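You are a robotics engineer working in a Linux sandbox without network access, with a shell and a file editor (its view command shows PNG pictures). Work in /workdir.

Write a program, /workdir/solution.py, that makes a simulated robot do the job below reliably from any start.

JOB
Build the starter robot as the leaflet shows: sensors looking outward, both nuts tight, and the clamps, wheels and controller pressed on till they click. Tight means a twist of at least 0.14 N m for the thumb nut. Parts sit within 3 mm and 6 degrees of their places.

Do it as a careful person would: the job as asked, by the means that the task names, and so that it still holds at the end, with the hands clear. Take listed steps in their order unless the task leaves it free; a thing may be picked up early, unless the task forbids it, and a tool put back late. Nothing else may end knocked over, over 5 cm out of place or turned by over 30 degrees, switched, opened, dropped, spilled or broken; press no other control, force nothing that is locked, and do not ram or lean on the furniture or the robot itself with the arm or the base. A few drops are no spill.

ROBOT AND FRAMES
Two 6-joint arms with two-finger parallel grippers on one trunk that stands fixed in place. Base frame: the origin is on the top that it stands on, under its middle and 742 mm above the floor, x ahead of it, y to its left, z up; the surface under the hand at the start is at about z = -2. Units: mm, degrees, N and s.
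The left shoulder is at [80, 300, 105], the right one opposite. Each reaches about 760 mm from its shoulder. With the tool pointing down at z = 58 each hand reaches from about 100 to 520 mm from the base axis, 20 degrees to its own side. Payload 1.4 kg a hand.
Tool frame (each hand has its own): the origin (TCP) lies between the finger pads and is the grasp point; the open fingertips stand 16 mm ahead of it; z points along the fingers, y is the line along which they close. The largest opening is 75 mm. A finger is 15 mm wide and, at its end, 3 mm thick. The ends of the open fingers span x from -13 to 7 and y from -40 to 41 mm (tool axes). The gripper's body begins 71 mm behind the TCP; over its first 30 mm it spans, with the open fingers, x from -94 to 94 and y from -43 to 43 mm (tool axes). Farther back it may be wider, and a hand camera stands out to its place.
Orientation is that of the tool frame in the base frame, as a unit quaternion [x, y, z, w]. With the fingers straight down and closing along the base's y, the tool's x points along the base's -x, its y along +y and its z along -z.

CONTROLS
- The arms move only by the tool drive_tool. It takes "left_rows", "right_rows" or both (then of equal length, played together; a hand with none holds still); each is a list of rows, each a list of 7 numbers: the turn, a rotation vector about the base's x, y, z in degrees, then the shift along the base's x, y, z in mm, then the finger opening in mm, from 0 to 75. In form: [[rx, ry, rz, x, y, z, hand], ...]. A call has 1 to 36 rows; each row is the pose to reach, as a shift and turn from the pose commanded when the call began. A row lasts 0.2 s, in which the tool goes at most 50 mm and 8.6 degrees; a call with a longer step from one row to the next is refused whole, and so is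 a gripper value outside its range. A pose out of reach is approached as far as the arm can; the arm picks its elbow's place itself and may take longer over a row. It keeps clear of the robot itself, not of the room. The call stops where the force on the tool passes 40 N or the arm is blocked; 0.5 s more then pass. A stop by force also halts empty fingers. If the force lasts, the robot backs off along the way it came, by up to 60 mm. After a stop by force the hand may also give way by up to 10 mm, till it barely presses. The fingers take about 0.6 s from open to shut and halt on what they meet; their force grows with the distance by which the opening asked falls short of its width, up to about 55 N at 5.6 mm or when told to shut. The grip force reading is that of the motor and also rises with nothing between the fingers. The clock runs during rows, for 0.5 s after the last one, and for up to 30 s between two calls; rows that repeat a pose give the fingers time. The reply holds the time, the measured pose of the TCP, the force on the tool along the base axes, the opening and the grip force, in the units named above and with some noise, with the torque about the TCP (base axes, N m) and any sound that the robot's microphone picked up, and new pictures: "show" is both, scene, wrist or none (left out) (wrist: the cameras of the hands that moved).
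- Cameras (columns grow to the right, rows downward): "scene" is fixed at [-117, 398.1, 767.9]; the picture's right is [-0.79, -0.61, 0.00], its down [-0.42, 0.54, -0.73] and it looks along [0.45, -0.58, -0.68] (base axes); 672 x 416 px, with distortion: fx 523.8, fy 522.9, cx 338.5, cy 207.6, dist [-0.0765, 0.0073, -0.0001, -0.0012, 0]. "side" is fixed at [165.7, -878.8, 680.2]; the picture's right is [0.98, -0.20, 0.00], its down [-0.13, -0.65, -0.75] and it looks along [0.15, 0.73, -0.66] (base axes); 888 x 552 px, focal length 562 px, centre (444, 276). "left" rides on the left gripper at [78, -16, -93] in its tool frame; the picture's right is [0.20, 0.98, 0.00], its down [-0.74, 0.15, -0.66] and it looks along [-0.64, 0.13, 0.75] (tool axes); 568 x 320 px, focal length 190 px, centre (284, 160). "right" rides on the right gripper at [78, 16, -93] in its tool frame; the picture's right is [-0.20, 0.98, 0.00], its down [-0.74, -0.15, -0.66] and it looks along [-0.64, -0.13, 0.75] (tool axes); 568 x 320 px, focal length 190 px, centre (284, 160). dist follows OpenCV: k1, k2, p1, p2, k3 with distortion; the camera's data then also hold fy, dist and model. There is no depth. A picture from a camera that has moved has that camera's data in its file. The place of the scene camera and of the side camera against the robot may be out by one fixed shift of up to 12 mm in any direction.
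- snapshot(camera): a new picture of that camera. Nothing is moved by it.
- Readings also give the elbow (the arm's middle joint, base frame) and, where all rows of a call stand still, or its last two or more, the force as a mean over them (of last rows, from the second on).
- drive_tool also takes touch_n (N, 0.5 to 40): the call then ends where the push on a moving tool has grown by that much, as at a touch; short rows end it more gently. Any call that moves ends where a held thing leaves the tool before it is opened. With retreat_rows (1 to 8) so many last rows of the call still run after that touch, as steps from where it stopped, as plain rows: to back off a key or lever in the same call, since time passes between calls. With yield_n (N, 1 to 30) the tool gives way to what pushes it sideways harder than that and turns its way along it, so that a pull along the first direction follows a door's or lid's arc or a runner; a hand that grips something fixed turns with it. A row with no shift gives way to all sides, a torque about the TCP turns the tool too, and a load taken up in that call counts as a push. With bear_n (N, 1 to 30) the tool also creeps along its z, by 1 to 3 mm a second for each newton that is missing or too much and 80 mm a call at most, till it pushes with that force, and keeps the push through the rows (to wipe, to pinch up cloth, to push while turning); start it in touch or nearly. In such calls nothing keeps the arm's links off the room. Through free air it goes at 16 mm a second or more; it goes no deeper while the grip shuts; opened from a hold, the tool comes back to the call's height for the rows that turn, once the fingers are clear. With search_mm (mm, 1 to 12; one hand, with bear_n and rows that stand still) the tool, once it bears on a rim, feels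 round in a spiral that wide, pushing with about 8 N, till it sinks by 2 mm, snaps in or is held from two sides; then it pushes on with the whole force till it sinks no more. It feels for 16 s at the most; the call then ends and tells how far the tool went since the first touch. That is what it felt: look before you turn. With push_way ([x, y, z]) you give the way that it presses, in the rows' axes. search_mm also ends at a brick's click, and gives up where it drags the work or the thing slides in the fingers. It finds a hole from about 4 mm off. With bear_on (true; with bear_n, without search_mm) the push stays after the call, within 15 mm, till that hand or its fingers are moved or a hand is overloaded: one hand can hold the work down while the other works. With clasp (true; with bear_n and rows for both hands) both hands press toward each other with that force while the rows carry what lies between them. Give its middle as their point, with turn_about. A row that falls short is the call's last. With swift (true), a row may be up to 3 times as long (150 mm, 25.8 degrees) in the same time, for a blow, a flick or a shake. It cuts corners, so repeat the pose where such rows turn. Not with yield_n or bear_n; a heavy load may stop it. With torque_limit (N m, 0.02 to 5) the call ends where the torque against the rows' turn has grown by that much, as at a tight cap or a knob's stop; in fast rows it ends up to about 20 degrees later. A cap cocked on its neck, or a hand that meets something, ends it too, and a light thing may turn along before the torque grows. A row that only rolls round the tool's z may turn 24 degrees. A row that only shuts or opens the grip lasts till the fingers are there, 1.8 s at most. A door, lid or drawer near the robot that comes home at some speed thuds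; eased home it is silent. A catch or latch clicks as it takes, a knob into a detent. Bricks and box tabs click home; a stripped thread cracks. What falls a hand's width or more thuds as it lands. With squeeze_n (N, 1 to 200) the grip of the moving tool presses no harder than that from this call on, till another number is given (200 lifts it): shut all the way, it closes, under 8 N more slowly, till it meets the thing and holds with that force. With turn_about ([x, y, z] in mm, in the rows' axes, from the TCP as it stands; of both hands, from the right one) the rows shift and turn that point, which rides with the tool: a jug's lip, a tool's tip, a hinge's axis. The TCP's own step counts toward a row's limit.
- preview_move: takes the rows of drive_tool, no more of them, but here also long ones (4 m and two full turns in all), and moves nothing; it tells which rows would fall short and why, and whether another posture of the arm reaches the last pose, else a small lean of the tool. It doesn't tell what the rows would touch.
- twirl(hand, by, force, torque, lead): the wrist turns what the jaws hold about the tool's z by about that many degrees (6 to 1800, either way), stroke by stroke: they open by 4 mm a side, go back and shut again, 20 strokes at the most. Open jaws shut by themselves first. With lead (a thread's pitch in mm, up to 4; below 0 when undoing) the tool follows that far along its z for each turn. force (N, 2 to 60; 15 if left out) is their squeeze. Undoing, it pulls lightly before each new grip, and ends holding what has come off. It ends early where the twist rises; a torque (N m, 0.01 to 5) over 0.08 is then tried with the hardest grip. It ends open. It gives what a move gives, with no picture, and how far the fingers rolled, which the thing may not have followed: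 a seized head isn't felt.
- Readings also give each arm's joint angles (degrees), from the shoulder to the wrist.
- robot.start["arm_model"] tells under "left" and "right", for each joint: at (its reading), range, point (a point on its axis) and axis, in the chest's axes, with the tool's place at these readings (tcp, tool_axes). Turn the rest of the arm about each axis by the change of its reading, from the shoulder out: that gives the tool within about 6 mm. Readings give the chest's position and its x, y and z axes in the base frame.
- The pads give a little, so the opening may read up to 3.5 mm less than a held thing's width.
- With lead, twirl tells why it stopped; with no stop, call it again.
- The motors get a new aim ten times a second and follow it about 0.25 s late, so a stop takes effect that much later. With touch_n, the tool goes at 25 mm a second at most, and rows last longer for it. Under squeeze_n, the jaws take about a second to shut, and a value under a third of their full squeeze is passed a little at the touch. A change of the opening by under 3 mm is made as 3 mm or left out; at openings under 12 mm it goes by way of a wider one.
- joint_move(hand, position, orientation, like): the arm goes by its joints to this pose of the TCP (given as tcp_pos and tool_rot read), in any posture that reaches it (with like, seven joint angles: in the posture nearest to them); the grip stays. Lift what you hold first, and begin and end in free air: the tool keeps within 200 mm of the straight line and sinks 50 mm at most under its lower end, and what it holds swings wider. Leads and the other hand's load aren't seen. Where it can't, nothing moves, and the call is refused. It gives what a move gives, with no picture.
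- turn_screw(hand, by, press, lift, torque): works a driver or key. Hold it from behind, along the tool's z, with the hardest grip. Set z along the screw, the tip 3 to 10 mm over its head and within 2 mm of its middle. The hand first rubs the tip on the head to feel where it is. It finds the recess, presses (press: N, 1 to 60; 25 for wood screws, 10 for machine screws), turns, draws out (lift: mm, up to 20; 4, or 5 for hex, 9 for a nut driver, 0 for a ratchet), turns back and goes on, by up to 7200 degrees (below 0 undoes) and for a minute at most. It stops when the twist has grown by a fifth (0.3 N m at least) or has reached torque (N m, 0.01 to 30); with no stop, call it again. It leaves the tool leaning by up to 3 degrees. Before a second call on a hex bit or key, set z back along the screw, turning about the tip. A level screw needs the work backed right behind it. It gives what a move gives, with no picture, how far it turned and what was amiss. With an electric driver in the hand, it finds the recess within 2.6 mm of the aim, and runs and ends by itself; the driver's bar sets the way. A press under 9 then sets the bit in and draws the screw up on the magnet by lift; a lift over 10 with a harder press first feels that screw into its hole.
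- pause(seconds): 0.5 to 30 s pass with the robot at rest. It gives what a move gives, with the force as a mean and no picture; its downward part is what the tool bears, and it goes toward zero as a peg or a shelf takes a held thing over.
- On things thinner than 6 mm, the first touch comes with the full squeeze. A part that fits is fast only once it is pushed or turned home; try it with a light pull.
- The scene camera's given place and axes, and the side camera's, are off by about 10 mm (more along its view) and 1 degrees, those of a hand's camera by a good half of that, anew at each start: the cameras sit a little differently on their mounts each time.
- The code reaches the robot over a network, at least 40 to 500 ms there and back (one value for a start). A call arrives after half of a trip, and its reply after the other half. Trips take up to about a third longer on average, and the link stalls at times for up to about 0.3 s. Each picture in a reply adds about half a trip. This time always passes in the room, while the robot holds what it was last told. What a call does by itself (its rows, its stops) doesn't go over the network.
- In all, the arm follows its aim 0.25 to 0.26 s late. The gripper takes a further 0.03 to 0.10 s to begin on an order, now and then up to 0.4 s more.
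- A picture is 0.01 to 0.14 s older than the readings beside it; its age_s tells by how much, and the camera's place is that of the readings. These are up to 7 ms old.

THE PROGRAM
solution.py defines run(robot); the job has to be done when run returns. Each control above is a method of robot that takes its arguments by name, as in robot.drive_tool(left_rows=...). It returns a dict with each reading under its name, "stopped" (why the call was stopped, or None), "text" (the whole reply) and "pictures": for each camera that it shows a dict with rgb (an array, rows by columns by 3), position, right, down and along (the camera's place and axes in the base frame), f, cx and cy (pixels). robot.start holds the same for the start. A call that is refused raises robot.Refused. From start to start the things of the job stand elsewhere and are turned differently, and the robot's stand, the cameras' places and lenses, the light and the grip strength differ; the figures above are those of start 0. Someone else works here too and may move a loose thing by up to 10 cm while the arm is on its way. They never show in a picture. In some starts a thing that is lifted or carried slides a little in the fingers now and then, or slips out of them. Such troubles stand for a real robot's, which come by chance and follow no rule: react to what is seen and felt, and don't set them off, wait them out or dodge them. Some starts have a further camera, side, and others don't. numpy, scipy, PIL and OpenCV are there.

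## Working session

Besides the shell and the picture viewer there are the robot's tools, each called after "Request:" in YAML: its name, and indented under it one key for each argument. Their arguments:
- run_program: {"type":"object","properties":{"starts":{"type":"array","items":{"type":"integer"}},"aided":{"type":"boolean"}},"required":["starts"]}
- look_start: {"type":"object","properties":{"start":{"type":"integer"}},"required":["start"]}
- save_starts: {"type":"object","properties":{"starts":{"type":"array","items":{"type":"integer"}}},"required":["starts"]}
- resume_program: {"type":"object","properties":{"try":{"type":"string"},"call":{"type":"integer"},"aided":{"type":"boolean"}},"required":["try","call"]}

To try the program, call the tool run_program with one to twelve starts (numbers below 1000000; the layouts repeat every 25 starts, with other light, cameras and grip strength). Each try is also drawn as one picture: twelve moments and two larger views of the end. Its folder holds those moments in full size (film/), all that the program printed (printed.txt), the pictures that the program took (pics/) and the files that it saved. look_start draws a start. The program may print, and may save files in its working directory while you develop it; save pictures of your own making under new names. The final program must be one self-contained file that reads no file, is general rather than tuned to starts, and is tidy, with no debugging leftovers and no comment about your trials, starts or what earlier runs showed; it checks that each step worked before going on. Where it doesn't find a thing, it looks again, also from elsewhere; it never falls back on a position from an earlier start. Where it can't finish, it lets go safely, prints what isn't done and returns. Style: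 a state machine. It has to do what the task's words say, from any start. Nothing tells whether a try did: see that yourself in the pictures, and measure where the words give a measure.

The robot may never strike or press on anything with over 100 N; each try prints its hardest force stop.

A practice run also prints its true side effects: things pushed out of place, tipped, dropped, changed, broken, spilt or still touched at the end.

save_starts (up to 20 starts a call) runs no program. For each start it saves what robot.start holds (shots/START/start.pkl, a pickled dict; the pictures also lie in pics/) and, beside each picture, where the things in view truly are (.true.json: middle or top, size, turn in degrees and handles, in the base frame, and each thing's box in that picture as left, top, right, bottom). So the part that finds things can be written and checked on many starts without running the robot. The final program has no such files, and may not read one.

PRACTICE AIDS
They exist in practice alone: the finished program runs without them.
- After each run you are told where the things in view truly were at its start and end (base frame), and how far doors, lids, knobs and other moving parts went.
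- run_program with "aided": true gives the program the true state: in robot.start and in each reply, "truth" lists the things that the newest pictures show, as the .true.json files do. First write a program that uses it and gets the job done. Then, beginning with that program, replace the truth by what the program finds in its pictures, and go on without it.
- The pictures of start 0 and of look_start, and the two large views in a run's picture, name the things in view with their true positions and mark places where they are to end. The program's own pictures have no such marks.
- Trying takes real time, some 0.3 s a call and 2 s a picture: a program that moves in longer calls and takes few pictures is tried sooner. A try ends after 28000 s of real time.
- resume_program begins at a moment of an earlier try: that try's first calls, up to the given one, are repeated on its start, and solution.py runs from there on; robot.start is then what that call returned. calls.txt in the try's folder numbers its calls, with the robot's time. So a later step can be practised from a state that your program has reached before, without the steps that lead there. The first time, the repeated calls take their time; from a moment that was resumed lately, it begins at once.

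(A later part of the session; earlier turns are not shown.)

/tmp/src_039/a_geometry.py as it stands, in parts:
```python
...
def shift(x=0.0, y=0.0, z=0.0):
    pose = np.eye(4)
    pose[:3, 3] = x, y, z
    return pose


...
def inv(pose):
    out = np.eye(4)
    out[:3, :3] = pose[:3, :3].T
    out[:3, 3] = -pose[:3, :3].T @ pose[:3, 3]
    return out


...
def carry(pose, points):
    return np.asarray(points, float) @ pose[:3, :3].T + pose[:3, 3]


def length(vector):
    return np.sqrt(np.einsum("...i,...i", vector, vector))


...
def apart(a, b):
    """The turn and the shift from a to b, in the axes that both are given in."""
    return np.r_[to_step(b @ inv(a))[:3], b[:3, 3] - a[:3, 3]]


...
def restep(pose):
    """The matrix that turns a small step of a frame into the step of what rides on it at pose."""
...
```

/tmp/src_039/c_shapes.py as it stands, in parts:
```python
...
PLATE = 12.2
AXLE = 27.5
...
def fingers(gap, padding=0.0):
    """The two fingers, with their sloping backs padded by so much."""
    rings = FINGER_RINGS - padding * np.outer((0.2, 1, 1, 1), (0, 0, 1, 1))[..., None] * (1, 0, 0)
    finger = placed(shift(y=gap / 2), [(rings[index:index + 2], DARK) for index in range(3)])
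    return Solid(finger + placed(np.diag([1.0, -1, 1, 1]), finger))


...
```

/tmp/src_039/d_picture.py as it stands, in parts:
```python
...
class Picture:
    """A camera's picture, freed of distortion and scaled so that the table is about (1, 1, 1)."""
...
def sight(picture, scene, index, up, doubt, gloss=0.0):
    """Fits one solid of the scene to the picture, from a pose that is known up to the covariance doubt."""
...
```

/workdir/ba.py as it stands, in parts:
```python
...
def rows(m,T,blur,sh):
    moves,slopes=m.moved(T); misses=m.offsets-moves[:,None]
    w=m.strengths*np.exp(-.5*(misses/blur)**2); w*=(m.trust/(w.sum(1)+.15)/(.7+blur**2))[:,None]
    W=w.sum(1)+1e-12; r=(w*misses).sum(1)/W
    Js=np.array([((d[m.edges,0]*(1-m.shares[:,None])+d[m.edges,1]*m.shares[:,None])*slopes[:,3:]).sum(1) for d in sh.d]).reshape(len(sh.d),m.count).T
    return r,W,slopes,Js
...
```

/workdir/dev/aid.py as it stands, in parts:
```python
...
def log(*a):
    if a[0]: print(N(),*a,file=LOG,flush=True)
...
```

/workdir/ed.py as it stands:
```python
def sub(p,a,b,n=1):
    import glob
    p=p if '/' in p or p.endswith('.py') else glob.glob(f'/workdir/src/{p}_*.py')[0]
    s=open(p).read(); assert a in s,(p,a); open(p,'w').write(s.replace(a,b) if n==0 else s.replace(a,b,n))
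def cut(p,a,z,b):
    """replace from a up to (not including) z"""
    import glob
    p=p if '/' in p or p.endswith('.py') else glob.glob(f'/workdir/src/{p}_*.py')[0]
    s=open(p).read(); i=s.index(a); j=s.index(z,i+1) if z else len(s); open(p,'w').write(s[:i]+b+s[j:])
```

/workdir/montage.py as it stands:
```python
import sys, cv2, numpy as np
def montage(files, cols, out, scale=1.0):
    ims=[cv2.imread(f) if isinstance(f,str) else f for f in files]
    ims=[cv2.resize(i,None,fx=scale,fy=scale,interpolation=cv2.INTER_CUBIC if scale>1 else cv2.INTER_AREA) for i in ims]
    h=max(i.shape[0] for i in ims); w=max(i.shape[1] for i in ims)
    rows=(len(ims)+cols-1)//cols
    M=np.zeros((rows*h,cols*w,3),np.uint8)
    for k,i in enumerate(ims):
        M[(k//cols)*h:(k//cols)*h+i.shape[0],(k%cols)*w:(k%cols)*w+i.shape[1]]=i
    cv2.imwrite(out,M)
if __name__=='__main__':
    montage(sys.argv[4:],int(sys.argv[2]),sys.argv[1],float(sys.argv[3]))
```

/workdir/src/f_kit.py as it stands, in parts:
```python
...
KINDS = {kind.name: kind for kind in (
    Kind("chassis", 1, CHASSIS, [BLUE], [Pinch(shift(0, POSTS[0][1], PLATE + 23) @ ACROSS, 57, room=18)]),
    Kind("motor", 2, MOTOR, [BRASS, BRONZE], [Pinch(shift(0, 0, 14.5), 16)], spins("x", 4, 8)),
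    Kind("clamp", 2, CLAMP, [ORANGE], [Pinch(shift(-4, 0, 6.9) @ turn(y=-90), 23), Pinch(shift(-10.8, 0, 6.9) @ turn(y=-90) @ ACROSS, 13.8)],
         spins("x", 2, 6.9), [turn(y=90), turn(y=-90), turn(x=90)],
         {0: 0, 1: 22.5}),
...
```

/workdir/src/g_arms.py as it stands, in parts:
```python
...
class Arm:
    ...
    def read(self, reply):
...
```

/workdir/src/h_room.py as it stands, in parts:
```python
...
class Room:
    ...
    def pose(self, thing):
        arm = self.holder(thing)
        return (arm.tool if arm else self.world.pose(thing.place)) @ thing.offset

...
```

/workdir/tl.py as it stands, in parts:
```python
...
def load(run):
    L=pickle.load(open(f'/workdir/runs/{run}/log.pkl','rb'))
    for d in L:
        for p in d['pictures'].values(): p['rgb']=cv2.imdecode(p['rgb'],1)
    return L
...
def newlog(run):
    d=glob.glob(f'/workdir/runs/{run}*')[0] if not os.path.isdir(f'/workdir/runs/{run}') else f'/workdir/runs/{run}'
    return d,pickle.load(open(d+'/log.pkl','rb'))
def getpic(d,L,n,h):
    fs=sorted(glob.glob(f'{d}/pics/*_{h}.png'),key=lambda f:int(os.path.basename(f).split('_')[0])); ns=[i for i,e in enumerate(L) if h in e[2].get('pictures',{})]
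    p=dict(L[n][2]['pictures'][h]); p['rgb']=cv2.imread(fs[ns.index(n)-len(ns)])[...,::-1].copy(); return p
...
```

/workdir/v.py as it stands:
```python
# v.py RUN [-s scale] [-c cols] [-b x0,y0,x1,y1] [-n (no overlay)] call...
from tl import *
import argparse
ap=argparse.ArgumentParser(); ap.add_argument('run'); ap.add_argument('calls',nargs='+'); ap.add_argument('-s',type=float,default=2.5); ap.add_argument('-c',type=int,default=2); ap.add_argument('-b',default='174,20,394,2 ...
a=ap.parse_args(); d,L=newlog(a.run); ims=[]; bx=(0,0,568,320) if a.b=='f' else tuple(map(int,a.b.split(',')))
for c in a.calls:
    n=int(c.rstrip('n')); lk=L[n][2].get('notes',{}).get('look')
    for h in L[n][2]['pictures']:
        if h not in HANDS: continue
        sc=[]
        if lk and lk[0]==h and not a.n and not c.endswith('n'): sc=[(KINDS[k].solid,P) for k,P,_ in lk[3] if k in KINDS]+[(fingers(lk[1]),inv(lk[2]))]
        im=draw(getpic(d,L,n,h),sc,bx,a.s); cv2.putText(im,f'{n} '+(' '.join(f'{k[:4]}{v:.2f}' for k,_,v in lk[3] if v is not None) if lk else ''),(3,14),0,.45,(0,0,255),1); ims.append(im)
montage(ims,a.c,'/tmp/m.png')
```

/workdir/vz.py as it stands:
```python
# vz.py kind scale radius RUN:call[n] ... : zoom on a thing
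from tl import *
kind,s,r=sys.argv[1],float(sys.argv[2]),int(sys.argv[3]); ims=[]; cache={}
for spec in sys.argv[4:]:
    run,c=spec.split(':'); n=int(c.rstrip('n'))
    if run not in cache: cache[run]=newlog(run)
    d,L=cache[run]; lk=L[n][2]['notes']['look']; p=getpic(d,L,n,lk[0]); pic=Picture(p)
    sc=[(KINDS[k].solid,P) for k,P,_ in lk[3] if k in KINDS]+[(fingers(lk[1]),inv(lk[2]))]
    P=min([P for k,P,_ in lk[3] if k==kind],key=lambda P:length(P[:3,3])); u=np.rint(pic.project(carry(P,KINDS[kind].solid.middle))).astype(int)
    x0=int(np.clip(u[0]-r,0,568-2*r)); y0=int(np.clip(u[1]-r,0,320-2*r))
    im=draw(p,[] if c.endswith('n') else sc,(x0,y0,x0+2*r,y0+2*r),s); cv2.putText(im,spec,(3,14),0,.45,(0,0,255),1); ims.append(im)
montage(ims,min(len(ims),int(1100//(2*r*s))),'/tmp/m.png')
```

View /tmp/m.png

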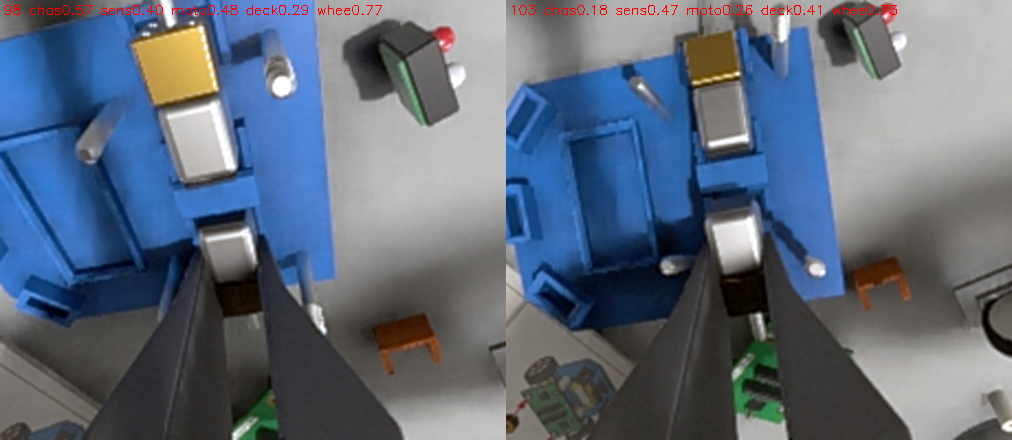

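```bash
cd /workdir && cat > t_tmp.py <<'E'
from tl import *
# every motor release / axle squeeze: where are posts in tool frame
for d in sorted(glob.glob('runs/03[5-9]_*')+glob.glob('runs/040_*')+glob.glob('runs/02[4-9]_*')):
    try: L=pickle.load(open(d+'/log.pkl','rb'))
    except Exception: continue
    last=None
    for n,(nm,a,r) in enumerate(L):
        lk=r.get('notes',{}).get('look')
        if lk: last=(n,lk)
        if not last or n==0: continue
        h=last[1][0]; rows=a.get(h+'_rows')
        if rows and len(rows)==1 and 14.5<L[n-1][2][h+'_finger_gap']<16 and 16.9<rows[0][6]<27 and n-last[0]<4:
            lk=last[1]; P=[P for k,P,_ in lk[3] if k=='chassis']
            if not P: continue
            T=inv(P[0])@inv(lk[2])
            if abs(T[1,3]-AXLE)>6 or abs(abs(T[0,3])-24)>12: continue
            s=np.sign(T[0,3]); tops=carry(inv(T),[(s*26.1,6.5,PLATE+29),(s*33.05,48.55,PLATE+35)])
            M=min([inv(P[0])@Q for k,Q,_ in lk[3] if k=='motor'],key=lambda Q:abs(Q[0,3]-T[0,3]))
            print(d[5:],n,'ask',rows[0][6],'got',r[h+'_finger_gap'],'BLK' if r[h+'_finger_gap']<rows[0][6]-.8 else '   ','tip z',round(carry(T,(0,0,16))[2]-PLATE,1),'tilt',round(np.degrees(np.arcsin(T[2,0]))),'short',tops[0].round(1),'long',tops[1].round(1),'motor z',round(M[2,3]-PLATE,1))
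E
python3 t_tmp.py
```

```text
026_start11 62 ask 20.0 got 20.2     tip z 7.7 tilt -1 short [  1.6 -20.2  -6. ] long [  7.7  22.2 -10.7] motor z -2.7
026_start11 100 ask 20.0 got 18.4 BLK tip z 8.8 tilt -11 short [ -3.  -20.7  -4.2] long [-10.9  21.4  -8.3] motor z -1.5
026_start11 102 ask 17.4 got 17.6     tip z 8.8 tilt -11 short [ -3.  -20.7  -4.2] long [-10.9  21.4  -8.3] motor z -1.5
026_start19 56 ask 19.0 got 19.2     tip z 6.5 tilt 0 short [  2.1 -21.   -6.6] long [  9.3  21.1 -12.5] motor z -0.8
026_start6 285 ask 20.0 got 19.4     tip z 7.2 tilt -13 short [-4.7 19.1 -5.3] long [  0.5 -23.  -12.6] motor z 1.6
026_start6 459 ask 20.0 got 20.1     tip z 10.8 tilt -20 short [-5.4 20.  -1.1] long [-14.5 -21.9  -4.7] motor z 0.8
027_start11 61 ask 19.0 got 19.2     tip z 8.7 tilt 0 short [  1.8 -20.8  -4.3] long [  8.2  21.3 -10.2] motor z 0.3
027_start11 92 ask 20.0 got 20.2     tip z 8.4 tilt -13 short [ -3.3 -20.7  -4.5] long [-11.   21.4  -8.7] motor z -1.4
027_start19 41 ask 19.0 got 19.2     tip z 6.8 tilt 0 short [  2.3 -21.1  -6.3] long [  9.1  21.  -12.2] motor z 0.1
027_start19 74 ask 19.0 got 19.2     tip z 7.4 tilt -11 short [ -5.4 -21.5  -4.8] long [-13.4  20.5  -9.7] motor z 1.1
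028_start11 56 ask 20.0 got 20.2     tip z 8.2 tilt 0 short [  1.7 -21.   -4.8] long [  8.4  21.1 -10.9] motor z 0.5
028_start11 83 ask 20.0 got 20.2     tip z 7.4 tilt -12 short [ -5.1 -20.9  -4.9] long [-12.9  21.1  -9.6] motor z -0.3
028_start19 46 ask 20.0 got 20.2     tip z 9.0 tilt -1 short [  3.2 -21.1  -4. ] long [ 10.   20.9 -10.3] motor z -0.8
028_start19 72 ask 19.0 got 19.2     tip z 7.5 tilt -12 short [ -4.6 -21.3  -5. ] long [-12.7  20.7  -9.4] motor z 0.5
039_start0 44 ask 19.0 got 17.6 BLK tip z 6.8 tilt 0 short [ -2.3 -21.1  -6.1] long [ -9.1  20.9 -12.3] motor z -0.6
039_start15 77 ask 18.0 got 18.0     tip z 8.5 tilt -3 short [ 1.8 21.2 -4.6] long [  7.8 -20.9 -11.1] motor z 0.5
039_start19 33 ask 19.0 got 19.2     tip z 7.8 tilt -4 short [  1.3 -21.1  -5.3] long [  7.7  21.  -11.8] motor z -0.0
039_start19 56 ask 19.0 got 19.2     tip z 7.7 tilt -10 short [ -3.6 -21.4  -4.8] long [-11.3  20.7  -9.9] motor z 1.5
039_start3 57 ask 19.0 got 19.1     tip z 8.3 tilt 1 short [ -2.7 -21.2  -4.4] long [ -9.5  20.7 -11. ] motor z 0.5
039_start3 86 ask 20.0 got 21.2     tip z 9.3 tilt 0 short [-1.4 20.8 -3.8] long [ -8.1 -21.3  -9.7] motor z -0.7
039_start6 260 ask 22.0 got 22.1     tip z 12.0 tilt 0 short [ 1.6 19.7 -0.6] long [ -5.8 -22.2  -7.4] motor z 4.5
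039_start8 82 ask 20.0 got 20.2     tip z 9.2 tilt 1 short [ -0.9 -20.6  -4. ] long [-7.5 21.6 -9.8] motor z 3.5
039_start8 98 ask 19.0 got 19.8     tip z 8.1 tilt -1 short [ -0.5 -21.   -4.9] long [ -7.6  21.1 -10.7] motor z 3.2
039_start8 116 ask 19.0 got 19.0     tip z 8.3 tilt 0 short [ -0.1 -21.   -4.6] long [ -6.6  21.1 -10.6] motor z 2.6
039_start8 134 ask 21.0 got 20.2     tip z 5.1 tilt 0 short [ -2.3 -21.   -8.1] long [ -9.5  21.1 -13.7] motor z 2.3
039_start8 159 ask 19.0 got 18.0 BLK tip z 8.0 tilt -13 short [ -0.4 -20.7  -5.6] long [  4.8  21.4 -12.6] motor z -0.7
040_start0 39 ask 19.0 got 19.2     tip z 7.4 tilt 0 short [ -2.2 -20.9  -5.6] long [ -9.2  21.1 -11.6] motor z -1.4
040_start0 84 ask 20.0 got 20.2     tip z 9.4 tilt 0 short [  4.1 -21.1  -3.7] long [10.9 21.  -9.6] motor z -0.8
040_start12 45 ask 20.0 got 20.2     tip z 8.6 tilt 1 short [-0.6 20.8 -4.6] long [ -7.5 -21.4 -10.3] motor z -0.4
040_start12 92 ask 20.0 got 20.2     tip z 10.0 tilt 0 short [ 2.7 21.1 -3. ] long [  9.3 -21.   -9.1] motor z -0.3
040_start15 56 ask 20.0 got 20.8     tip z 8.7 tilt -11 short [-4.6 20.9 -4. ] long [-12.5 -21.2  -8.1] motor z -0.1
040_start15 84 ask 21.0 got 21.2     tip z 6.8 tilt 0 short [ 1.7 21.1 -6.2] long [  8.2 -21.1 -12.3] motor z -0.6
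040_start2 72 ask 18.0 got 18.4     tip z 8.6 tilt 0 short [-1.7 21.3 -4.4] long [ -8.8 -20.7 -10.4] motor z -1.4
040_start2 100 ask 19.0 got 17.3 BLK tip z 5.7 tilt 0 short [ -2.6 -21.   -7.4] long [ -9.5  21.1 -13.1] motor z -1.5
040_start6 63 ask 20.0 got 20.1     tip z 9.4 tilt 0 short [ 0.9 19.9 -3.5] long [  7.6 -22.2  -9.7] motor z 2.6
040_start6 113 ask 20.0 got 18.7 BLK tip z 11.4 tilt -12 short [-4.  19.3 -1.2] long [-11.9 -22.8  -5.6] motor z 3.2
040_start6 126 ask 22.0 got 22.8     tip z 10.3 tilt -22 short [-7.7 19.9 -0.7] long [-16.7 -22.   -4.2] motor z 3.6
040_start6 140 ask 21.0 got 22.1     tip z 8.2 tilt -32 short [-10.8  20.8  -1.9] long [-19.8 -21.2  -3.2] motor z 3.4
040_start8 87 ask 20.0 got 18.9 BLK tip z 8.8 tilt 0 short [ -1.5 -20.9  -4.2] long [ -7.9  21.2 -10.3] motor z -0.2
040_start8 110 ask 20.0 got 20.1     tip z 8.2 tilt 0 short [  1.6 -20.7  -4.9] long [  8.1  21.4 -10.8] motor z 0.2
```

```bash
cd /workdir && cat d.py; for r in 039_start0 039_start15 039_start19 039_start3 039_start6 039_start8 040_start0 040_start12 040_start15 040_start8; do echo "== $r"; python3 d.py $r | awk '/plan clamp/{exit} /plan motor/{printf "\n  "} / in /{last=$0} /pushed/{n=split(last,a,"T\\["); sub(/^[^ ]* [^ ]* [^ ]* /,"",a[2]); m=split($0,b,"T\\["); f=b[1]; sub(/.*\] /,"",f); sub(/^[^ ]* [^ ]* [^ ]* /,"",b[2]); printf "%s %s-%s>%s| ", $1,a[2], f, b[2]}' | cut -c1-260; echo; done
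```

```text
# d.py RUN [a b] : dbg lines, twist lines packed
import sys,re,glob
run=sorted(glob.glob(f'/workdir/runs/{sys.argv[1]}*'))[0]; a,b=map(int,sys.argv[2:4]) if len(sys.argv)>3 else (0,99999)
for l in open(run+'/dbg.txt'):
    n=int(l.split()[0]); w=l.split()
    if not a<=n<=b or len(w)<2: continue
    if w[1]=='twist': print(f"t{w[2]}/{float(w[3])*100:.0f}",end=' ')
    elif w[1].startswith('T['): print(re.sub(r'\s+',' ',' '.join(w[1:])),end='; ') if '-t' in sys.argv else 0
    elif 'the torque grew' in l: print('Q',end=' ')
    else: print(re.sub(r'\s+',' ',l)[:170])
== 039_start0

  42 [0 0 3]/90 -22 >[ 1 0 -1]/90 | 
  70 [0 0 0]/90 -22 >[0 0 0]/90 | 

== 039_start15

  43 [ 0 -1 3]/86 -22 >[ 0 -1 -1]/91 | 
  75 [1 0 4]/90 -22 >[-1 0 0]/91 | 

== 039_start19

  31 [0 1 3]/90 -22 >[-1 0 0]/90 | 
  54 [2 1 5]/89 -22 >[0 0 1]/91 | 

== 039_start3

  55 [ 0 -1 3]/90 -22 >[ 0 0 -1]/90 | 
  84 [0 0 2]/90 -22 >[ 0 0 -1]/90 | 

== 039_start6

  48 [ 0 -1 5]/90 -22 >[0 0 6]/91 | 53 [ 0 -1 5]/90 -29 >[0 0 4]/93 | 65 [0 0 5]/89 -37 >[1 1 5]/92 | 77 [0 0 4]/88 -45 >[1 1 4]/85 | 
  106 [0 1 6]/75 -22 >[1 0 6]/78 | 115 [0 0 6]/77 -29 >[1 0 5]/80 | 125 [0 0 6]/77 -37 >[1 0 5]/82 | 136 [1 0 6]/77 -45 >[ 1 -1 4]/83 | 
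  
  
  199 [0 0 4]/89 -22 >[0 0 2]/92 | 211 [0 0 3]/90 -29 >[0 0 3]/94 | 223 [0 0 2]/89 -37 >[0 1 2]/94 | 235 [0 0 2]/87 -36 >[-1 -1 2]/105 | 

== 039_start8

  64 [0 0 4]/90 -22 >[0 0 4]/90 | 69 [0 0 4]/90 -29 >[0 0 4]/91 | 75 [1 0 4]/91 -37 >[0 0 4]/91 | 80 [0 0 4]/90 -45 >[-1 -1 4]/91 | 
  157 [0 0 2]/90 -22 >[-1 0 -1]/90 | 

== 040_start0

  37 [1 0 3]/90 -15 >[ 0 0 -1]/90 | 
  
  82 [0 0 1]/90 -15 >[ 0 0 -1]/90 | 

== 040_start12

  43 [-1 -1 2]/90 -15 >[-1 -1 -1]/90 | 
  
  90 [ 0 -1 3]/90 -15 >[ 0 0 -1]/90 | 

== 040_start15

  54 [0 0 0]/90 -15 >[0 0 0]/90 | 
  82 [0 1 5]/91 -15 >[0 0 0]/90 | 

== 040_start8

  85 [ 0 -1 3]/90 -15 >[ 0 -1 -1]/90 | 
  108 [0 1 3]/90 -15 >[ 0 1 -1]/90 | 
Exception ignored on flushing sys.stdout:
BrokenPipeError: [Errno 32] Broken pipe
Traceback (most recent call last):
  File "/workdir/d.py", line 10, in <module>
    else: print(re.sub(r'\s+',' ',l)[:170])
          ~~~~~^^^^^^^^^^^^^^^^^^^^^^^^^^^^
BrokenPipeError: [Errno 32] Broken pipe
Traceback (most recent call last):
  File "/workdir/d.py", line 10, in <module>
    else: print(re.sub(r'\s+',' ',l)[:170])
          ~~~~~^^^^^^^^^^^^^^^^^^^^^^^^^^^^
BrokenPipeError: [Errno 32] Broken pipe
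```

```bash
cd /workdir && python3 vz.py motor 3.5 52 040_start6:116n 040_start6:127n 039_start8:83n 040_start6:116 040_start6:127 040_start8:88n 2>&1 | tail -3
```

```text
    d,L=cache[run]; lk=L[n][2]['notes']['look']; p=getpic(d,L,n,lk[0]); pic=Picture(p)
                       ~~~~~~~^^^^^^^^^
KeyError: 'notes'
```

View /tmp/m.png

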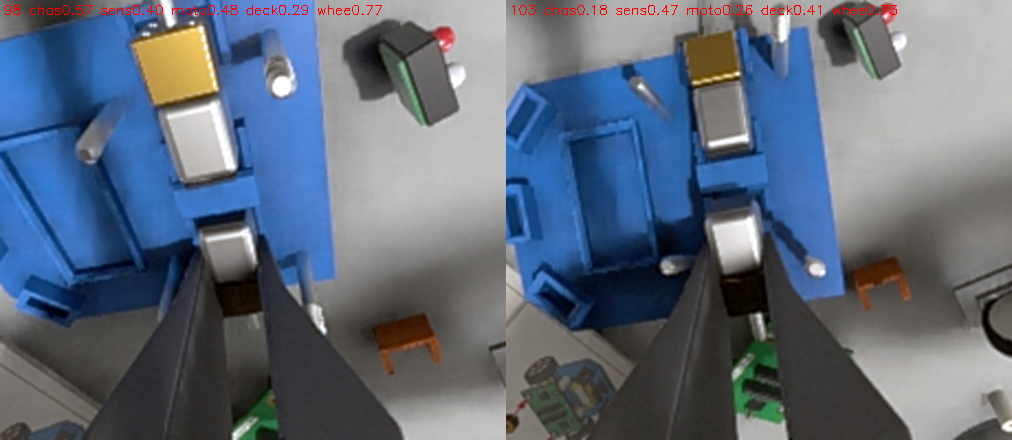

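```bash
cd /workdir && python3 - <<'E'
from ed import *
s=open('vz.py').read()
s=s.replace("d,L=cache[run]; lk=","d,L=cache[run]\n    while 'look' not in L[n][2].get('notes',{}): n+=1\n    lk=")
open('vz.py','w').write(s)
E
python3 vz.py motor 3.5 52 040_start6:116n 040_start6:127n 039_start8:83n 040_start6:116 040_start6:127 040_start8:88n 2>&1 | tail -3
```

```text
(no output)
```

View /tmp/m.png

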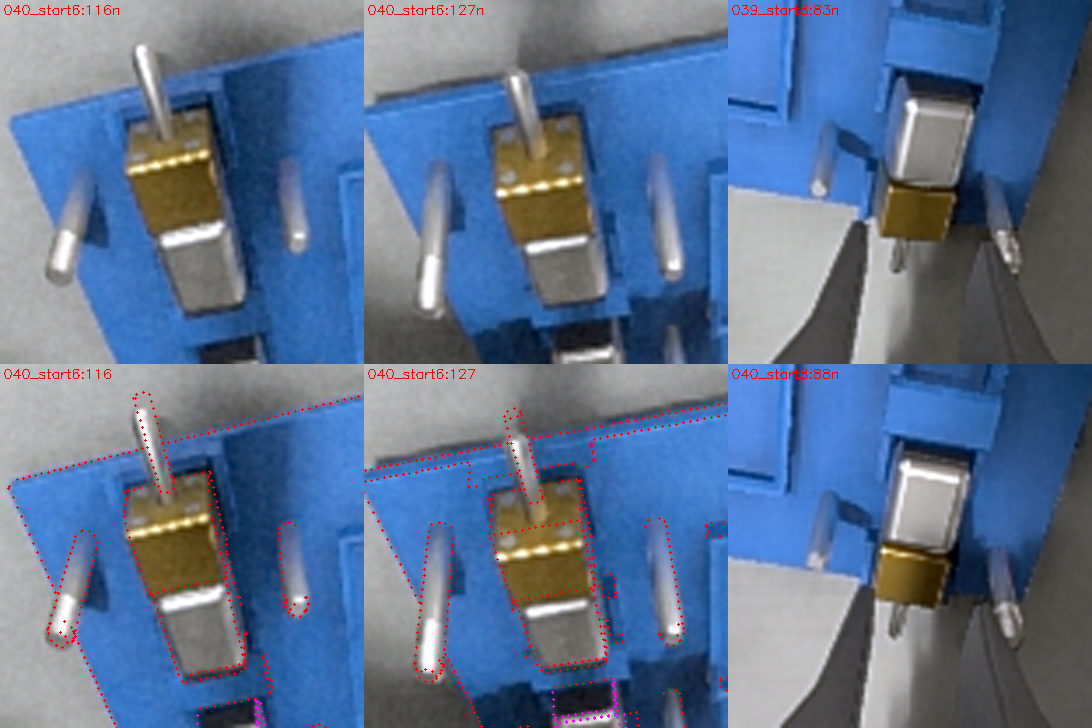

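```bash
cd /workdir && cat src/d_picture.py src/e_world.py
```

```text
# ------------------------------------------------------------------ matching solids with a picture

OPPONENT = np.array([[1 / 3, 1 / 3, 1 / 3], [1, -1, 0], [0.5, 0.5, -1]], np.float32)


def tones(colours):
    """Log brightness, red against green and yellow against blue."""
    return np.log(colours + 0.06) @ OPPONENT.T


class Picture:
    """A camera's picture, freed of distortion and scaled so that the table is about (1, 1, 1)."""

    def __init__(self, data):
        some = data["rgb"][::3, ::3].reshape(-1, 3).astype(float)
        pale = some[np.argsort(2 * some.min(1) - some.max(1))[len(some) * 3 // 5:]]
        white = np.maximum(np.median(pale, 0), 20)
        self.rgb = (data["rgb"] / white).astype(np.float32)
        self.f, self.centre = data["f"], np.array([data["cx"], data["cy"]]) - 0.5
        if "dist" in data:
            lens = np.array([[self.f, 0, self.centre[0]], [0, self.f, self.centre[1]], [0, 0, 1]])
            self.rgb = cv2.undistort(self.rgb, lens, np.array(data["dist"], float))
        self.size = np.array(self.rgb.shape[1::-1])

    def project(self, points):
        return points[..., :2] / np.maximum(points[..., 2:], 1e-3) * self.f + self.centre

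    def rays(self, pixels):
        return np.c_[(pixels - self.centre) / self.f, np.ones(len(pixels))]

    def holds(self, pixels, margin=2):
        return ((pixels > margin) & (pixels < self.size - 1 - margin)).all(-1)

    def sample(self, pixels):
        return cv2.remap(self.rgb, pixels.astype(np.float32), None, cv2.INTER_CUBIC, borderMode=cv2.BORDER_REPLICATE)


def render(scene, rays, up):
    """What the rays meet among (solid, pose) pairs: its index or -1, its depth and its shaded colour."""
    nearest, owner, colour = np.full(len(rays), 1e-4), np.full(len(rays), -1), np.ones((len(rays), 3))
    for index, (solid, pose) in enumerate(scene):
        nearness, faces = solid.cast(pose, rays)
        hit = np.flatnonzero(nearness > nearest)
        light = 0.62 + solid.normals[faces[hit]] @ (pose[:3, :3].T @ (0.28 * up - (0, 0, 0.13)))
        nearest[hit], owner[hit], colour[hit] = nearness[hit], index, solid.colours[faces[hit]] * light[:, None]
    return owner, 1 / nearest, colour


class Match:
    """The edges that one solid of a scene should show, and the edges that the picture has near them."""

    PITCH = 0.5

    def __init__(self, picture, scene, index, up, reach, gloss=0.0):
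        solid, pose = scene[index]
        self.picture, self.reach = picture, reach
        edges, shares = solid.outline(pose, 2 / picture.f)
        points = solid.on_edges(edges, shares)
        seen = carry(pose, points)
        pixels = picture.project(seen)
        along = unit(picture.project(carry(pose, solid.on_edges(edges, shares + 0.01))) - pixels)
        across = along[:, ::-1] * (1, -1)
        owner, depth, colour = render(scene, picture.rays(np.vstack([pixels + k * across for k in (-0.05, 0.05, -0.9, 0.9)])), up)
        glared = tones(np.minimum(colour + gloss * (owner == index)[:, None], 1.5)).reshape(4, -1, 3)
        owner, depth, colour = owner.reshape(4, -1), depth.reshape(4, -1), tones(colour).reshape(4, -1, 3)
        contrast, glare = (colour[3] - colour[2]) * (1, 2, 2), (glared[3] - glared[2]) * (1, 2, 2)
        hidden = ((depth[2:] < seen[:, 2] - 4) & (owner[2:] != index)).any(0) | (depth[:2].min(0) < seen[:, 2] - 0.8)
        keep = ~hidden & picture.holds(pixels) & (length(contrast) > 0.1) & (length(colour[1] - colour[0]) > 0.05)
        self.count = int(keep.sum())
        self.edges, self.shares = edges[keep], shares[keep]
        self.points, self.pixels, self.across = points[keep], pixels[keep], across[keep]
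        self.offsets, self.strengths = np.zeros((self.count, 1)), np.zeros((self.count, 1))
        self.trust = np.clip(length(contrast[keep]) / 0.8, 0.3, 1)
        if self.count:
            self.find_edges(along[keep], contrast[keep], glare[keep])

    def find_edges(self, along, contrast, glare):
        """The strongest steps of colour across each edge point, weighed by their likeness to those expected, with or without glare."""
        steps = np.arange(-self.reach - 2, self.reach + 2.1, self.PITCH)
        line = self.pixels[:, None] + steps[:, None] * self.across[:, None]
        profile = np.maximum(sum(self.picture.sample(line + k * along[:, None]) for k in (-1, 0, 1)) / 3, 0)
        slope = length(profile[:, 4:-2] - profile[:, 2:-4])
        tone = tones(profile)
        change = (tone[:, 7:-1] - tone[:, 1:-7]) * (1, 2, 2)
        before, here, after = slope[:, :-2], slope[:, 1:-1], slope[:, 2:]
        clear = (here / (0.03 + 0.05 * profile[:, 4:-4].mean(2))) ** 2
        agreement = np.max([share * (change * unit(step)[:, None]).sum(2) / np.maximum(length(change), 0.4 * length(step)[:, None] + 1e-6)
                            for share, step in ((1, contrast), (0.9, glare))], 0)
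        doubt = np.clip(0.6 - 0.8 * length(contrast)[:, None], 0.03, 1)
        strength = clear / (1 + clear) * (doubt + (1 - doubt) * np.clip(agreement, 0, 1) ** 2)
        strength *= (here > before) & (here >= after)
        strength *= here / np.maximum(ndimage.maximum_filter1d(here * (strength > 0.3), 11, axis=1), here + 1e-6)
        places = steps[4:-4] + self.PITCH * (after - before) / np.maximum(2 * (2 * here - before - after), 1e-6)
        best = np.argsort(-strength, axis=1)[:, :2 + int(self.reach) // 2]
        self.offsets = np.clip(np.take_along_axis(places, best, 1), -self.reach, self.reach)
        self.strengths = np.take_along_axis(strength, best, 1)

    def moved(self, pose):
        """How far across itself each edge point lies with the solid at pose, and how that follows the pose."""
        seen = carry(pose, self.points)
        moves = ((self.picture.project(seen) - self.pixels) * self.across).sum(1)
        pull = np.c_[self.across, -(self.across * seen[:, :2]).sum(1) / seen[:, 2]] * (self.picture.f / seen[:, 2:])
        pull = pull @ pose[:3, :3]
        return moves, np.c_[np.cross(self.points, pull) * RAD, pull]

    def pull(self, pose, blur):
        """The normal equations (6 x 6 and 6) for a step of the pose, in its own frame, toward the edges."""
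        moves, slopes = self.moved(pose)
        misses = self.offsets - moves[:, None]
        shares = self.strengths * np.exp(-0.5 * (misses / blur) ** 2)
        shares *= (self.trust / (shares.sum(1) + 0.15) / (0.7 + blur ** 2))[:, None]
        return (slopes.T * shares.sum(1)) @ slopes, slopes.T @ (shares * misses).sum(1)

    def votes(self, moves, blur):
        """The summed support for each row of moves of the edge points."""
        steps = np.arange(-self.reach - 1, self.reach + 1.1, self.PITCH)
        table = (self.strengths[:, None] * np.exp(-0.5 * ((self.offsets[:, None] - steps[:, None]) / blur) ** 2)).max(2)
        table[:, [0, -1]] = 0
        cells = np.clip(np.rint((moves - steps[0]) / self.PITCH).astype(int), 0, len(steps) - 1)
        return table[np.arange(self.count), cells] @ self.trust

    def support(self, pose, blur=0.8):
        """The share of the edges that the picture bears out with the solid at pose: of all, and in the weakest direction."""
        misses = self.offsets - self.moved(pose)[0][:, None]
        borne = (self.strengths * np.exp(-0.5 * (misses / blur) ** 2)).max(1) * self.trust
        facing = np.cos(np.arctan2(*self.across.T) - np.arange(0, 180, 15)[:, None] * RAD) ** 4
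        return borne.sum() / (self.trust.sum() + 1), (facing @ borne / (facing @ self.trust + 0.3)).min()


@dataclass
class Sighting:
    """A solid's pose in a camera, the share of its edges that was seen, and normal equations for a step from the guess."""
    pose: np.ndarray
    support: float = 0.0
    weakest: float = 0.0
    count: int = 0
    weight: np.ndarray = None
    pull: np.ndarray = None

    def step(self, solid, doubt):
        """The likeliest step from a guess with this covariance; next to nothing is made of the solid's apparent size."""
        return doubt @ np.linalg.solve(np.eye(6) + self.weight @ (doubt + 8 * shape_doubt(solid, self.pose)), self.pull)


def sight(picture, scene, index, up, doubt, gloss=0.0):
    """Fits one solid of the scene to the picture, from a pose that is known up to the covariance doubt."""
    scene = list(scene)
    solid, guess = scene[index]
    pose, firmness = guess, np.linalg.inv(doubt + np.eye(6) * 1e-4)
    middle = carry(pose, solid.middle)
    slide = picture.f / middle[2] * np.c_[np.eye(2), -middle[:2] / middle[2]] @ pose[:3, :3] @ restep(shift(*solid.middle))[3:]
    scatter = slide @ doubt @ slide.T + np.eye(2) * 0.1
    stages = [(5, (1.8, 1.4, 1.1)), (3, (0.9, 0.7, 0.6, 0.6))]
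    if np.trace(scatter) > 2:
        reach = int(min(3 * np.sqrt(np.trace(scatter)) + 2, 30))
        match = Match(picture, scene, index, up, reach, gloss)
        if match.count < 8:
            return Sighting(pose)
        moves = np.mgrid[-reach:reach + 1:1.3, -reach:reach + 1:1.3].reshape(2, -1).T
        blur = np.clip(np.sqrt(np.trace(doubt[:3, :3])) * RAD * solid.radius * picture.f / middle[2], 1.2, 3)
        oddness = (moves @ np.linalg.inv(scatter) * moves).sum(1)
        move = moves[(match.votes(moves @ match.across.T, blur) / (1 + oddness / 30)).argmax()]
        pose = pose @ to_pose(doubt @ slide.T @ np.linalg.solve(scatter, move))
        stages = [(9, (3.5, 3, 2.5))] * int(blur > 1.5) + stages
    for reach, blurs in stages:
        scene[index] = solid, pose
        match = Match(picture, scene, index, up, reach, gloss)
        if match.count < 8:
            return Sighting(pose)
        for blur in blurs:
            weight, pull = match.pull(pose, blur)
            pose = pose @ to_pose(np.linalg.solve(weight + firmness, pull + firmness @ to_step(inv(pose) @ guess)))
    weight, pull = match.pull(pose, 0.6)
    soften = np.linalg.inv(np.eye(6) + weight @ shape_doubt(solid, pose))
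    return Sighting(pose, *match.support(pose), match.count, soften @ weight, soften @ (pull + weight @ to_step(inv(guess) @ pose)))


def shape_doubt(solid, pose):
    """The covariance that slightly wrong edges leave in a fitted pose, most of all in its depth and slant."""
    ray, share = solid.middle - inv(pose)[:3, 3], 0.6 / np.median(solid.high - solid.low)
    along, about, doubt = np.outer(unit(ray), unit(ray)), restep(shift(*-solid.middle)), np.zeros((6, 6))
    doubt[:3, :3] = (share ** 2 * (np.eye(3) - along) + (0.2 / solid.radius) ** 2 * along) / RAD ** 2
    doubt[3:, 3:] = 0.1 ** 2 * np.eye(3) + share ** 2 * np.outer(ray, ray)
    return about @ doubt @ about.T


# ------------------------------------------------------------------ where the tools and the things truly are

OFFSETS, SAG, STAND, SEATING, DRIFT = np.arange(30).reshape(5, 6)
ARM_SPREAD = np.ravel([(0.8, 1.0, 1.2, 1.8, 1.5, 4.5), (0.01, 0.04, 0.05, 0.3, 0.35, 0.01), (0.9, 0.9, 0.01, 3.5, 3.5, 2.5),
                       (0.2, 0.2, 0.01, 0.25, 0.15, 0.5), (0.15, 0.15, 0.15, 0.35, 0.35, 0.35)])
USUAL_SAG = np.array([0, 0.03, 0.04, 0.75, 0.8, 0])
USUAL_TORQUES = np.array([0, 7, 5, 0, 0, 0])
FIRST = {"left": 0, "right": len(ARM_SPREAD)}
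TABLE = 2 * len(ARM_SPREAD)


class World:
    """A Kalman filter over the errors of the arms' readings, the table's height and each thing's x, y and yaw."""

    def __init__(self):
        self.state = np.r_[np.zeros(TABLE), -2.0]
        self.cov = np.diag(np.r_[ARM_SPREAD, ARM_SPREAD, 5.0] ** 2)

    @property
    def table(self):
        return self.state[TABLE]

    def new_place(self):
        self.state, self.cov = np.pad(self.state, (0, 3)), np.pad(self.cov, (0, 3))
        return np.arange(len(self.state) - 3, len(self.state))

    def put(self, place, pose, spread):
        """Forgets what was known of a place and starts it anew."""
        self.state[place] = pose[0, 3], pose[1, 3], yaw_of(pose)
        self.cov[place], self.cov[:, place] = 0, 0
        self.loosen(place, spread)

    def loosen(self, place, spread):
        self.cov[place, place] += np.square(spread)

    def pose(self, place):
        x, y, yaw = self.state[place]
        return shift(x, y, self.table) @ turn(z=yaw)

    def travel(self, hand, degrees):
        """The part of an arm's error that depends on its posture fades as its joints move."""
        drift, kept = FIRST[hand] + DRIFT, 0.97 * np.exp(-degrees / 60)
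        self.state[drift] *= kept
        self.cov[drift] *= kept
        self.cov[:, drift] *= kept
        self.cov[drift, drift] += (1 - kept ** 2) * ARM_SPREAD[DRIFT] ** 2

    def errors(self, hand, joints):
        """The errors of the joints, of the arm's stand and of the tool's seat at these readings."""
        state = self.state[FIRST[hand]:]
        torques = gravity_torques(joint_frames(hand, joints)) - USUAL_TORQUES
        return (state[OFFSETS] + (USUAL_SAG + state[SAG]) * torques,
                shift(*BASE[hand]) @ to_pose(state[STAND]) @ shift(*-BASE[hand]), to_pose(state[SEATING] + state[DRIFT]))

    def tool(self, hand, joints):
        off, stand, seat = self.errors(hand, joints)
        return stand @ forward(hand, joints + off) @ seat

    def joints(self, hand, pose):
        """What the joints read with the tool truly at pose."""
        off, stand, seat = self.errors(hand, inverse(hand, pose))
        return inverse(hand, inv(stand) @ pose @ inv(seat)) - off

    def slopes(self, hand, joints, place, pose):
        """How the state steps a thing at pose, which rides on place, against the tool."""
        slopes, first = np.zeros((6, len(self.state))), FIRST[hand]
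        frames = joint_frames(hand, joints + self.errors(hand, joints)[0])
        axes = -np.array([restep(inv(frame) @ pose)[:, axis] for frame, axis in zip(frames, AXES)]).T
        slopes[:, first + OFFSETS], slopes[:, first + SAG] = axes, axes * (gravity_torques(frames) - USUAL_TORQUES)
        slopes[:, first + STAND] = -restep(shift(*-BASE[hand]) @ pose)
        slopes[:, first + SEATING] = slopes[:, first + DRIFT] = -restep(inv(frames[-1]) @ pose)
        slopes[:, np.r_[place, TABLE]] = restep(inv(shift(*self.pose(place)[:3, 3])) @ pose)[:, [3, 4, 2, 5]]
        return slopes

    def learn(self, slopes, weight, pull):
        """Takes in normal equations for a step that follows the state by slopes."""
        cross = self.cov @ slopes.T
        gain = cross @ np.linalg.inv(np.eye(len(pull)) + weight @ slopes @ cross)
        self.state = self.state + gain @ pull
        self.cov = self.cov - gain @ weight @ cross.T
        self.cov = (self.cov + self.cov.T) / 2
```

```bash
cd /workdir && cat > f6.py <<'E'
# f6.py RUN kind calls...: free fit of a thing, given in the chassis' axes
from tl import *
d,L=newlog(sys.argv[1])
for n in map(int,sys.argv[3:]):
    while 'look' not in L[n][2].get('notes',{}): n+=1
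    lk=L[n][2]['notes']['look']; pic=Picture(getpic(d,L,n,lk[0]))
    it=[(k,P) for k,P,_ in lk[3] if k in KINDS]
    sc=[(KINDS[k].solid,P) for k,P in it]+[(fingers(lk[1]),inv(lk[2]))]
    C=[P for k,P in it if k=='chassis'][0]; out=''
    for kind in ('chassis',sys.argv[2]):
        i=min([i for i,(k,P) in enumerate(it) if k==kind],key=lambda i:length((lk[2]@it[i][1])[:2,3]))
        so,P=sc[i]; ab=restep(shift(*-so.middle))
        s=sight(pic,sc,i,C[:3,2],ab@np.diag([4,4,2,1,1,2.])**2@ab.T,gloss=.6)
        m=shift(*so.middle)
        out+=f' {kind} {apart(inv(C)@P@m,inv(C)@s.pose@m).round(1)} {s.support:.2f}'
    print(n,out)
E
python3 f6.py 040_start6 motor 64 80 85 88 91 104 111 116 127; python3 f6.py 039_start8 motor 62 64 80 83 99; python3 f6.py 040_start8 motor 83 85 88;  python3 - <<'E'
from tl import *
d,L=newlog('040_start6')
for n in (88,91,111): print([t for t in L[n][2]['truth'] if 'motor' in t['name'] or 'chassis' in t['name']])
E
```

```text
64  chassis [-0.1 -0.3  0.   0.1  0.1  0.2] 0.56 motor [ 2.1 -6.8  0.6 -0.1  0.6 -0.8] 0.53
80  chassis [-0.3 -0.4  0.2 -0.1 -0.2 -0.2] 0.57 motor [-0.3  2.1  0.9 -1.1  0.6 -1.1] 0.54
85  chassis [-0.1 -0.2  0.1 -0.1 -0.1 -0.1] 0.57 motor [-0.2  2.   0.8 -0.8  0.9 -0.9] 0.55
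88  chassis [-0.1 -0.2  0.1 -0.1  0.  -0.1] 0.56 motor [ 1.6  1.4  0.9 -0.2  0.7 -0.6] 0.58
91  chassis [-0.  -0.2  0.  -0.1 -0.  -0.1] 0.56 motor [ 1.2  1.5  0.8 -0.2  0.6 -0.6] 0.57
104  chassis [-0.1 -0.2  0.1  0.   0.   0. ] 0.56 motor [ 1.1  1.5  0.4 -0.2  0.8 -0.6] 0.51
111  chassis [-0.  -0.2  0.  -0.2 -0.  -0.2] 0.57 motor [ 0.4  1.5  0.5 -0.3  0.6 -0.5] 0.52
116  chassis [ 0.1 -0.1 -0.   0.1 -0.   0.2] 0.60 motor [ 1.4  2.2  0.7  0.  -0.1 -0.3] 0.57
127  chassis [ 0.   0.1 -0.1  0.2  0.1  0.2] 0.60 motor [-0.3  1.4  0.6  0.   0.2 -0.2] 0.54
62  chassis [-0.1 -0.2 -0.  -0.1  0.   0.1] 0.57 motor [-3.5 -1.2 -1.8  0.3  0.1 -0.6] 0.53
64  chassis [-0.1 -0.1 -0.  -0.2  0.   0.4] 0.57 motor [-4.3 -1.1 -1.8  0.2  0.1 -0.4] 0.56
80  chassis [-0.2 -0.1 -0.1 -0.2  0.   0.3] 0.58 motor [-4.8 -1.1 -1.9  0.2  0.2 -0.5] 0.59
83  chassis [-0.3 -0.1 -0.1 -0.1  0.1  0.2] 0.58 motor [-7.7  0.8 -0.5 -0.   0.7 -0.5] 0.58
99  chassis [-0.2 -0.2 -0.  -0.3  0.1  0.6] 0.61 motor [-0.8  2.4  0.1  0.1  0.1 -1. ] 0.57
83  chassis [-0.2 -0.2 -0.  -0.   0.   0.1] 0.59 motor [-3.6  2.9  0.2  0.5  0.3 -0.6] 0.54
85  chassis [-0.2 -0.1 -0.1 -0.1  0.   0.2] 0.57 motor [-2.9 -1.1  0.   0.1  0.1 -0.8] 0.56
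90  chassis [-0.1 -0.2 -0.  -0.1  0.   0.3] 0.59 motor [-1.3  5.5 -0.6  0.2 -0.2 -0.5] 0.51
[{'name': 'robot chassis', 'centre': [364.0, -85.0, 23.0], 'size': [92.0, 119.0, 49.0], 'yaw': -176.0, 'tilt': 0, 'foot_top_z': [-1.0, 48.0]}, {'name': 'square motor', 'centre': [397.0, -110.0, 23.0], 'size': [16.0, 16.0, 51.0], 'yaw': 110.0, 'tilt': 90, 'foot_top_z': [15.0, 31.0]}, {'name': 'square motor', 'centre': [334.0, -115.0, 22.0], 'size': [16.0, 16.0, 51.0], 'yaw': -176.0, 'tilt': 82, 'foot_top_z': [11.0, 34.0]}, {'name': 'motor clamp', 'centre': [231.0, 165.0, 6.0], 'size': [14.0, 23.0, 19.0], 'yaw': 33.0, 'tilt': 90, 'foot_top_z': [-1.0, 13.0]}, {'name': 'motor clamp', 'centre': [421.0, 17.0, 6.0], 'size': [14.0, 23.0, 19.0], 'yaw': 18.0, 'tilt': 90, 'foot_top_z': [-1.0, 13.0]}]
[{'name': 'robot chassis', 'centre': [364.0, -85.0, 23.0], 'size': [92.0, 119.0, 49.0], 'yaw': -176.0, 'tilt': 0, 'foot_top_z': [-1.0, 48.0]}, {'name': 'square motor', 'centre': [397.0, -110.0, 22.0], 'size': [16.0, 16.0, 51.0], 'yaw': 131.0, 'tilt': 89, 'foot_top_z': [14.0, 31.0]}, {'name': 'square motor', 'centre': [334.0, -115.0, 22.0], 'size': [16.0, 16.0, 51.0], 'yaw': -176.0, 'tilt': 82, 'foot_top_z': [11.0, 34.0]}, {'name': 'motor clamp', 'centre': [231.0, 165.0, 6.0], 'size': [14.0, 23.0, 19.0], 'yaw': 33.0, 'tilt': 90, 'foot_top_z': [-1.0, 13.0]}, {'name': 'motor clamp', 'centre': [421.0, 17.0, 6.0], 'size': [14.0, 23.0, 19.0], 'yaw': 18.0, 'tilt': 90, 'foot_top_z': [-1.0, 13.0]}]
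[{'name': 'robot chassis', 'centre': [358.0, -88.0, 23.0], 'size': [92.0, 119.0, 49.0], 'yaw': -176.0, 'tilt': 0, 'foot_top_z': [-1.0, 48.0]}, {'name': 'square motor', 'centre': [391.0, -113.0, 22.0], 'size': [16.0, 16.0, 51.0], 'yaw': 124.0, 'tilt': 89, 'foot_top_z': [14.0, 31.0]}, {'name': 'square motor', 'centre': [328.0, -118.0, 22.0], 'size': [16.0, 16.0, 51.0], 'yaw': -176.0, 'tilt': 82, 'foot_top_z': [11.0, 34.0]}, {'name': 'motor clamp', 'centre': [231.0, 165.0, 6.0], 'size': [14.0, 23.0, 19.0], 'yaw': 33.0, 'tilt': 90, 'foot_top_z': [-1.0, 13.0]}, {'name': 'motor clamp', 'centre': [421.0, 17.0, 6.0], 'size': [14.0, 23.0, 19.0], 'yaw': 18.0, 'tilt': 90, 'foot_top_z': [-1.0, 13.0]}]
```

```bash
cd /workdir && python3 vz.py motor 4 45 040_start6:85 040_start6:111 040_start6:111n 2>&1 | tail -3
```

```text
(no output)
```

View /tmp/m.png

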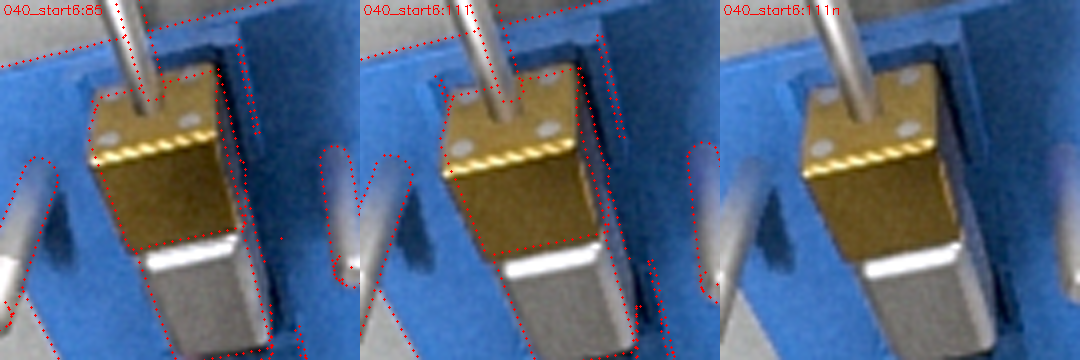

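```bash
cd /workdir && python3 v.py 040_start6 85 111 111n -s 3.6 -c 3 -b 234,70,334,190 && echo ok
```

```text
ok
```

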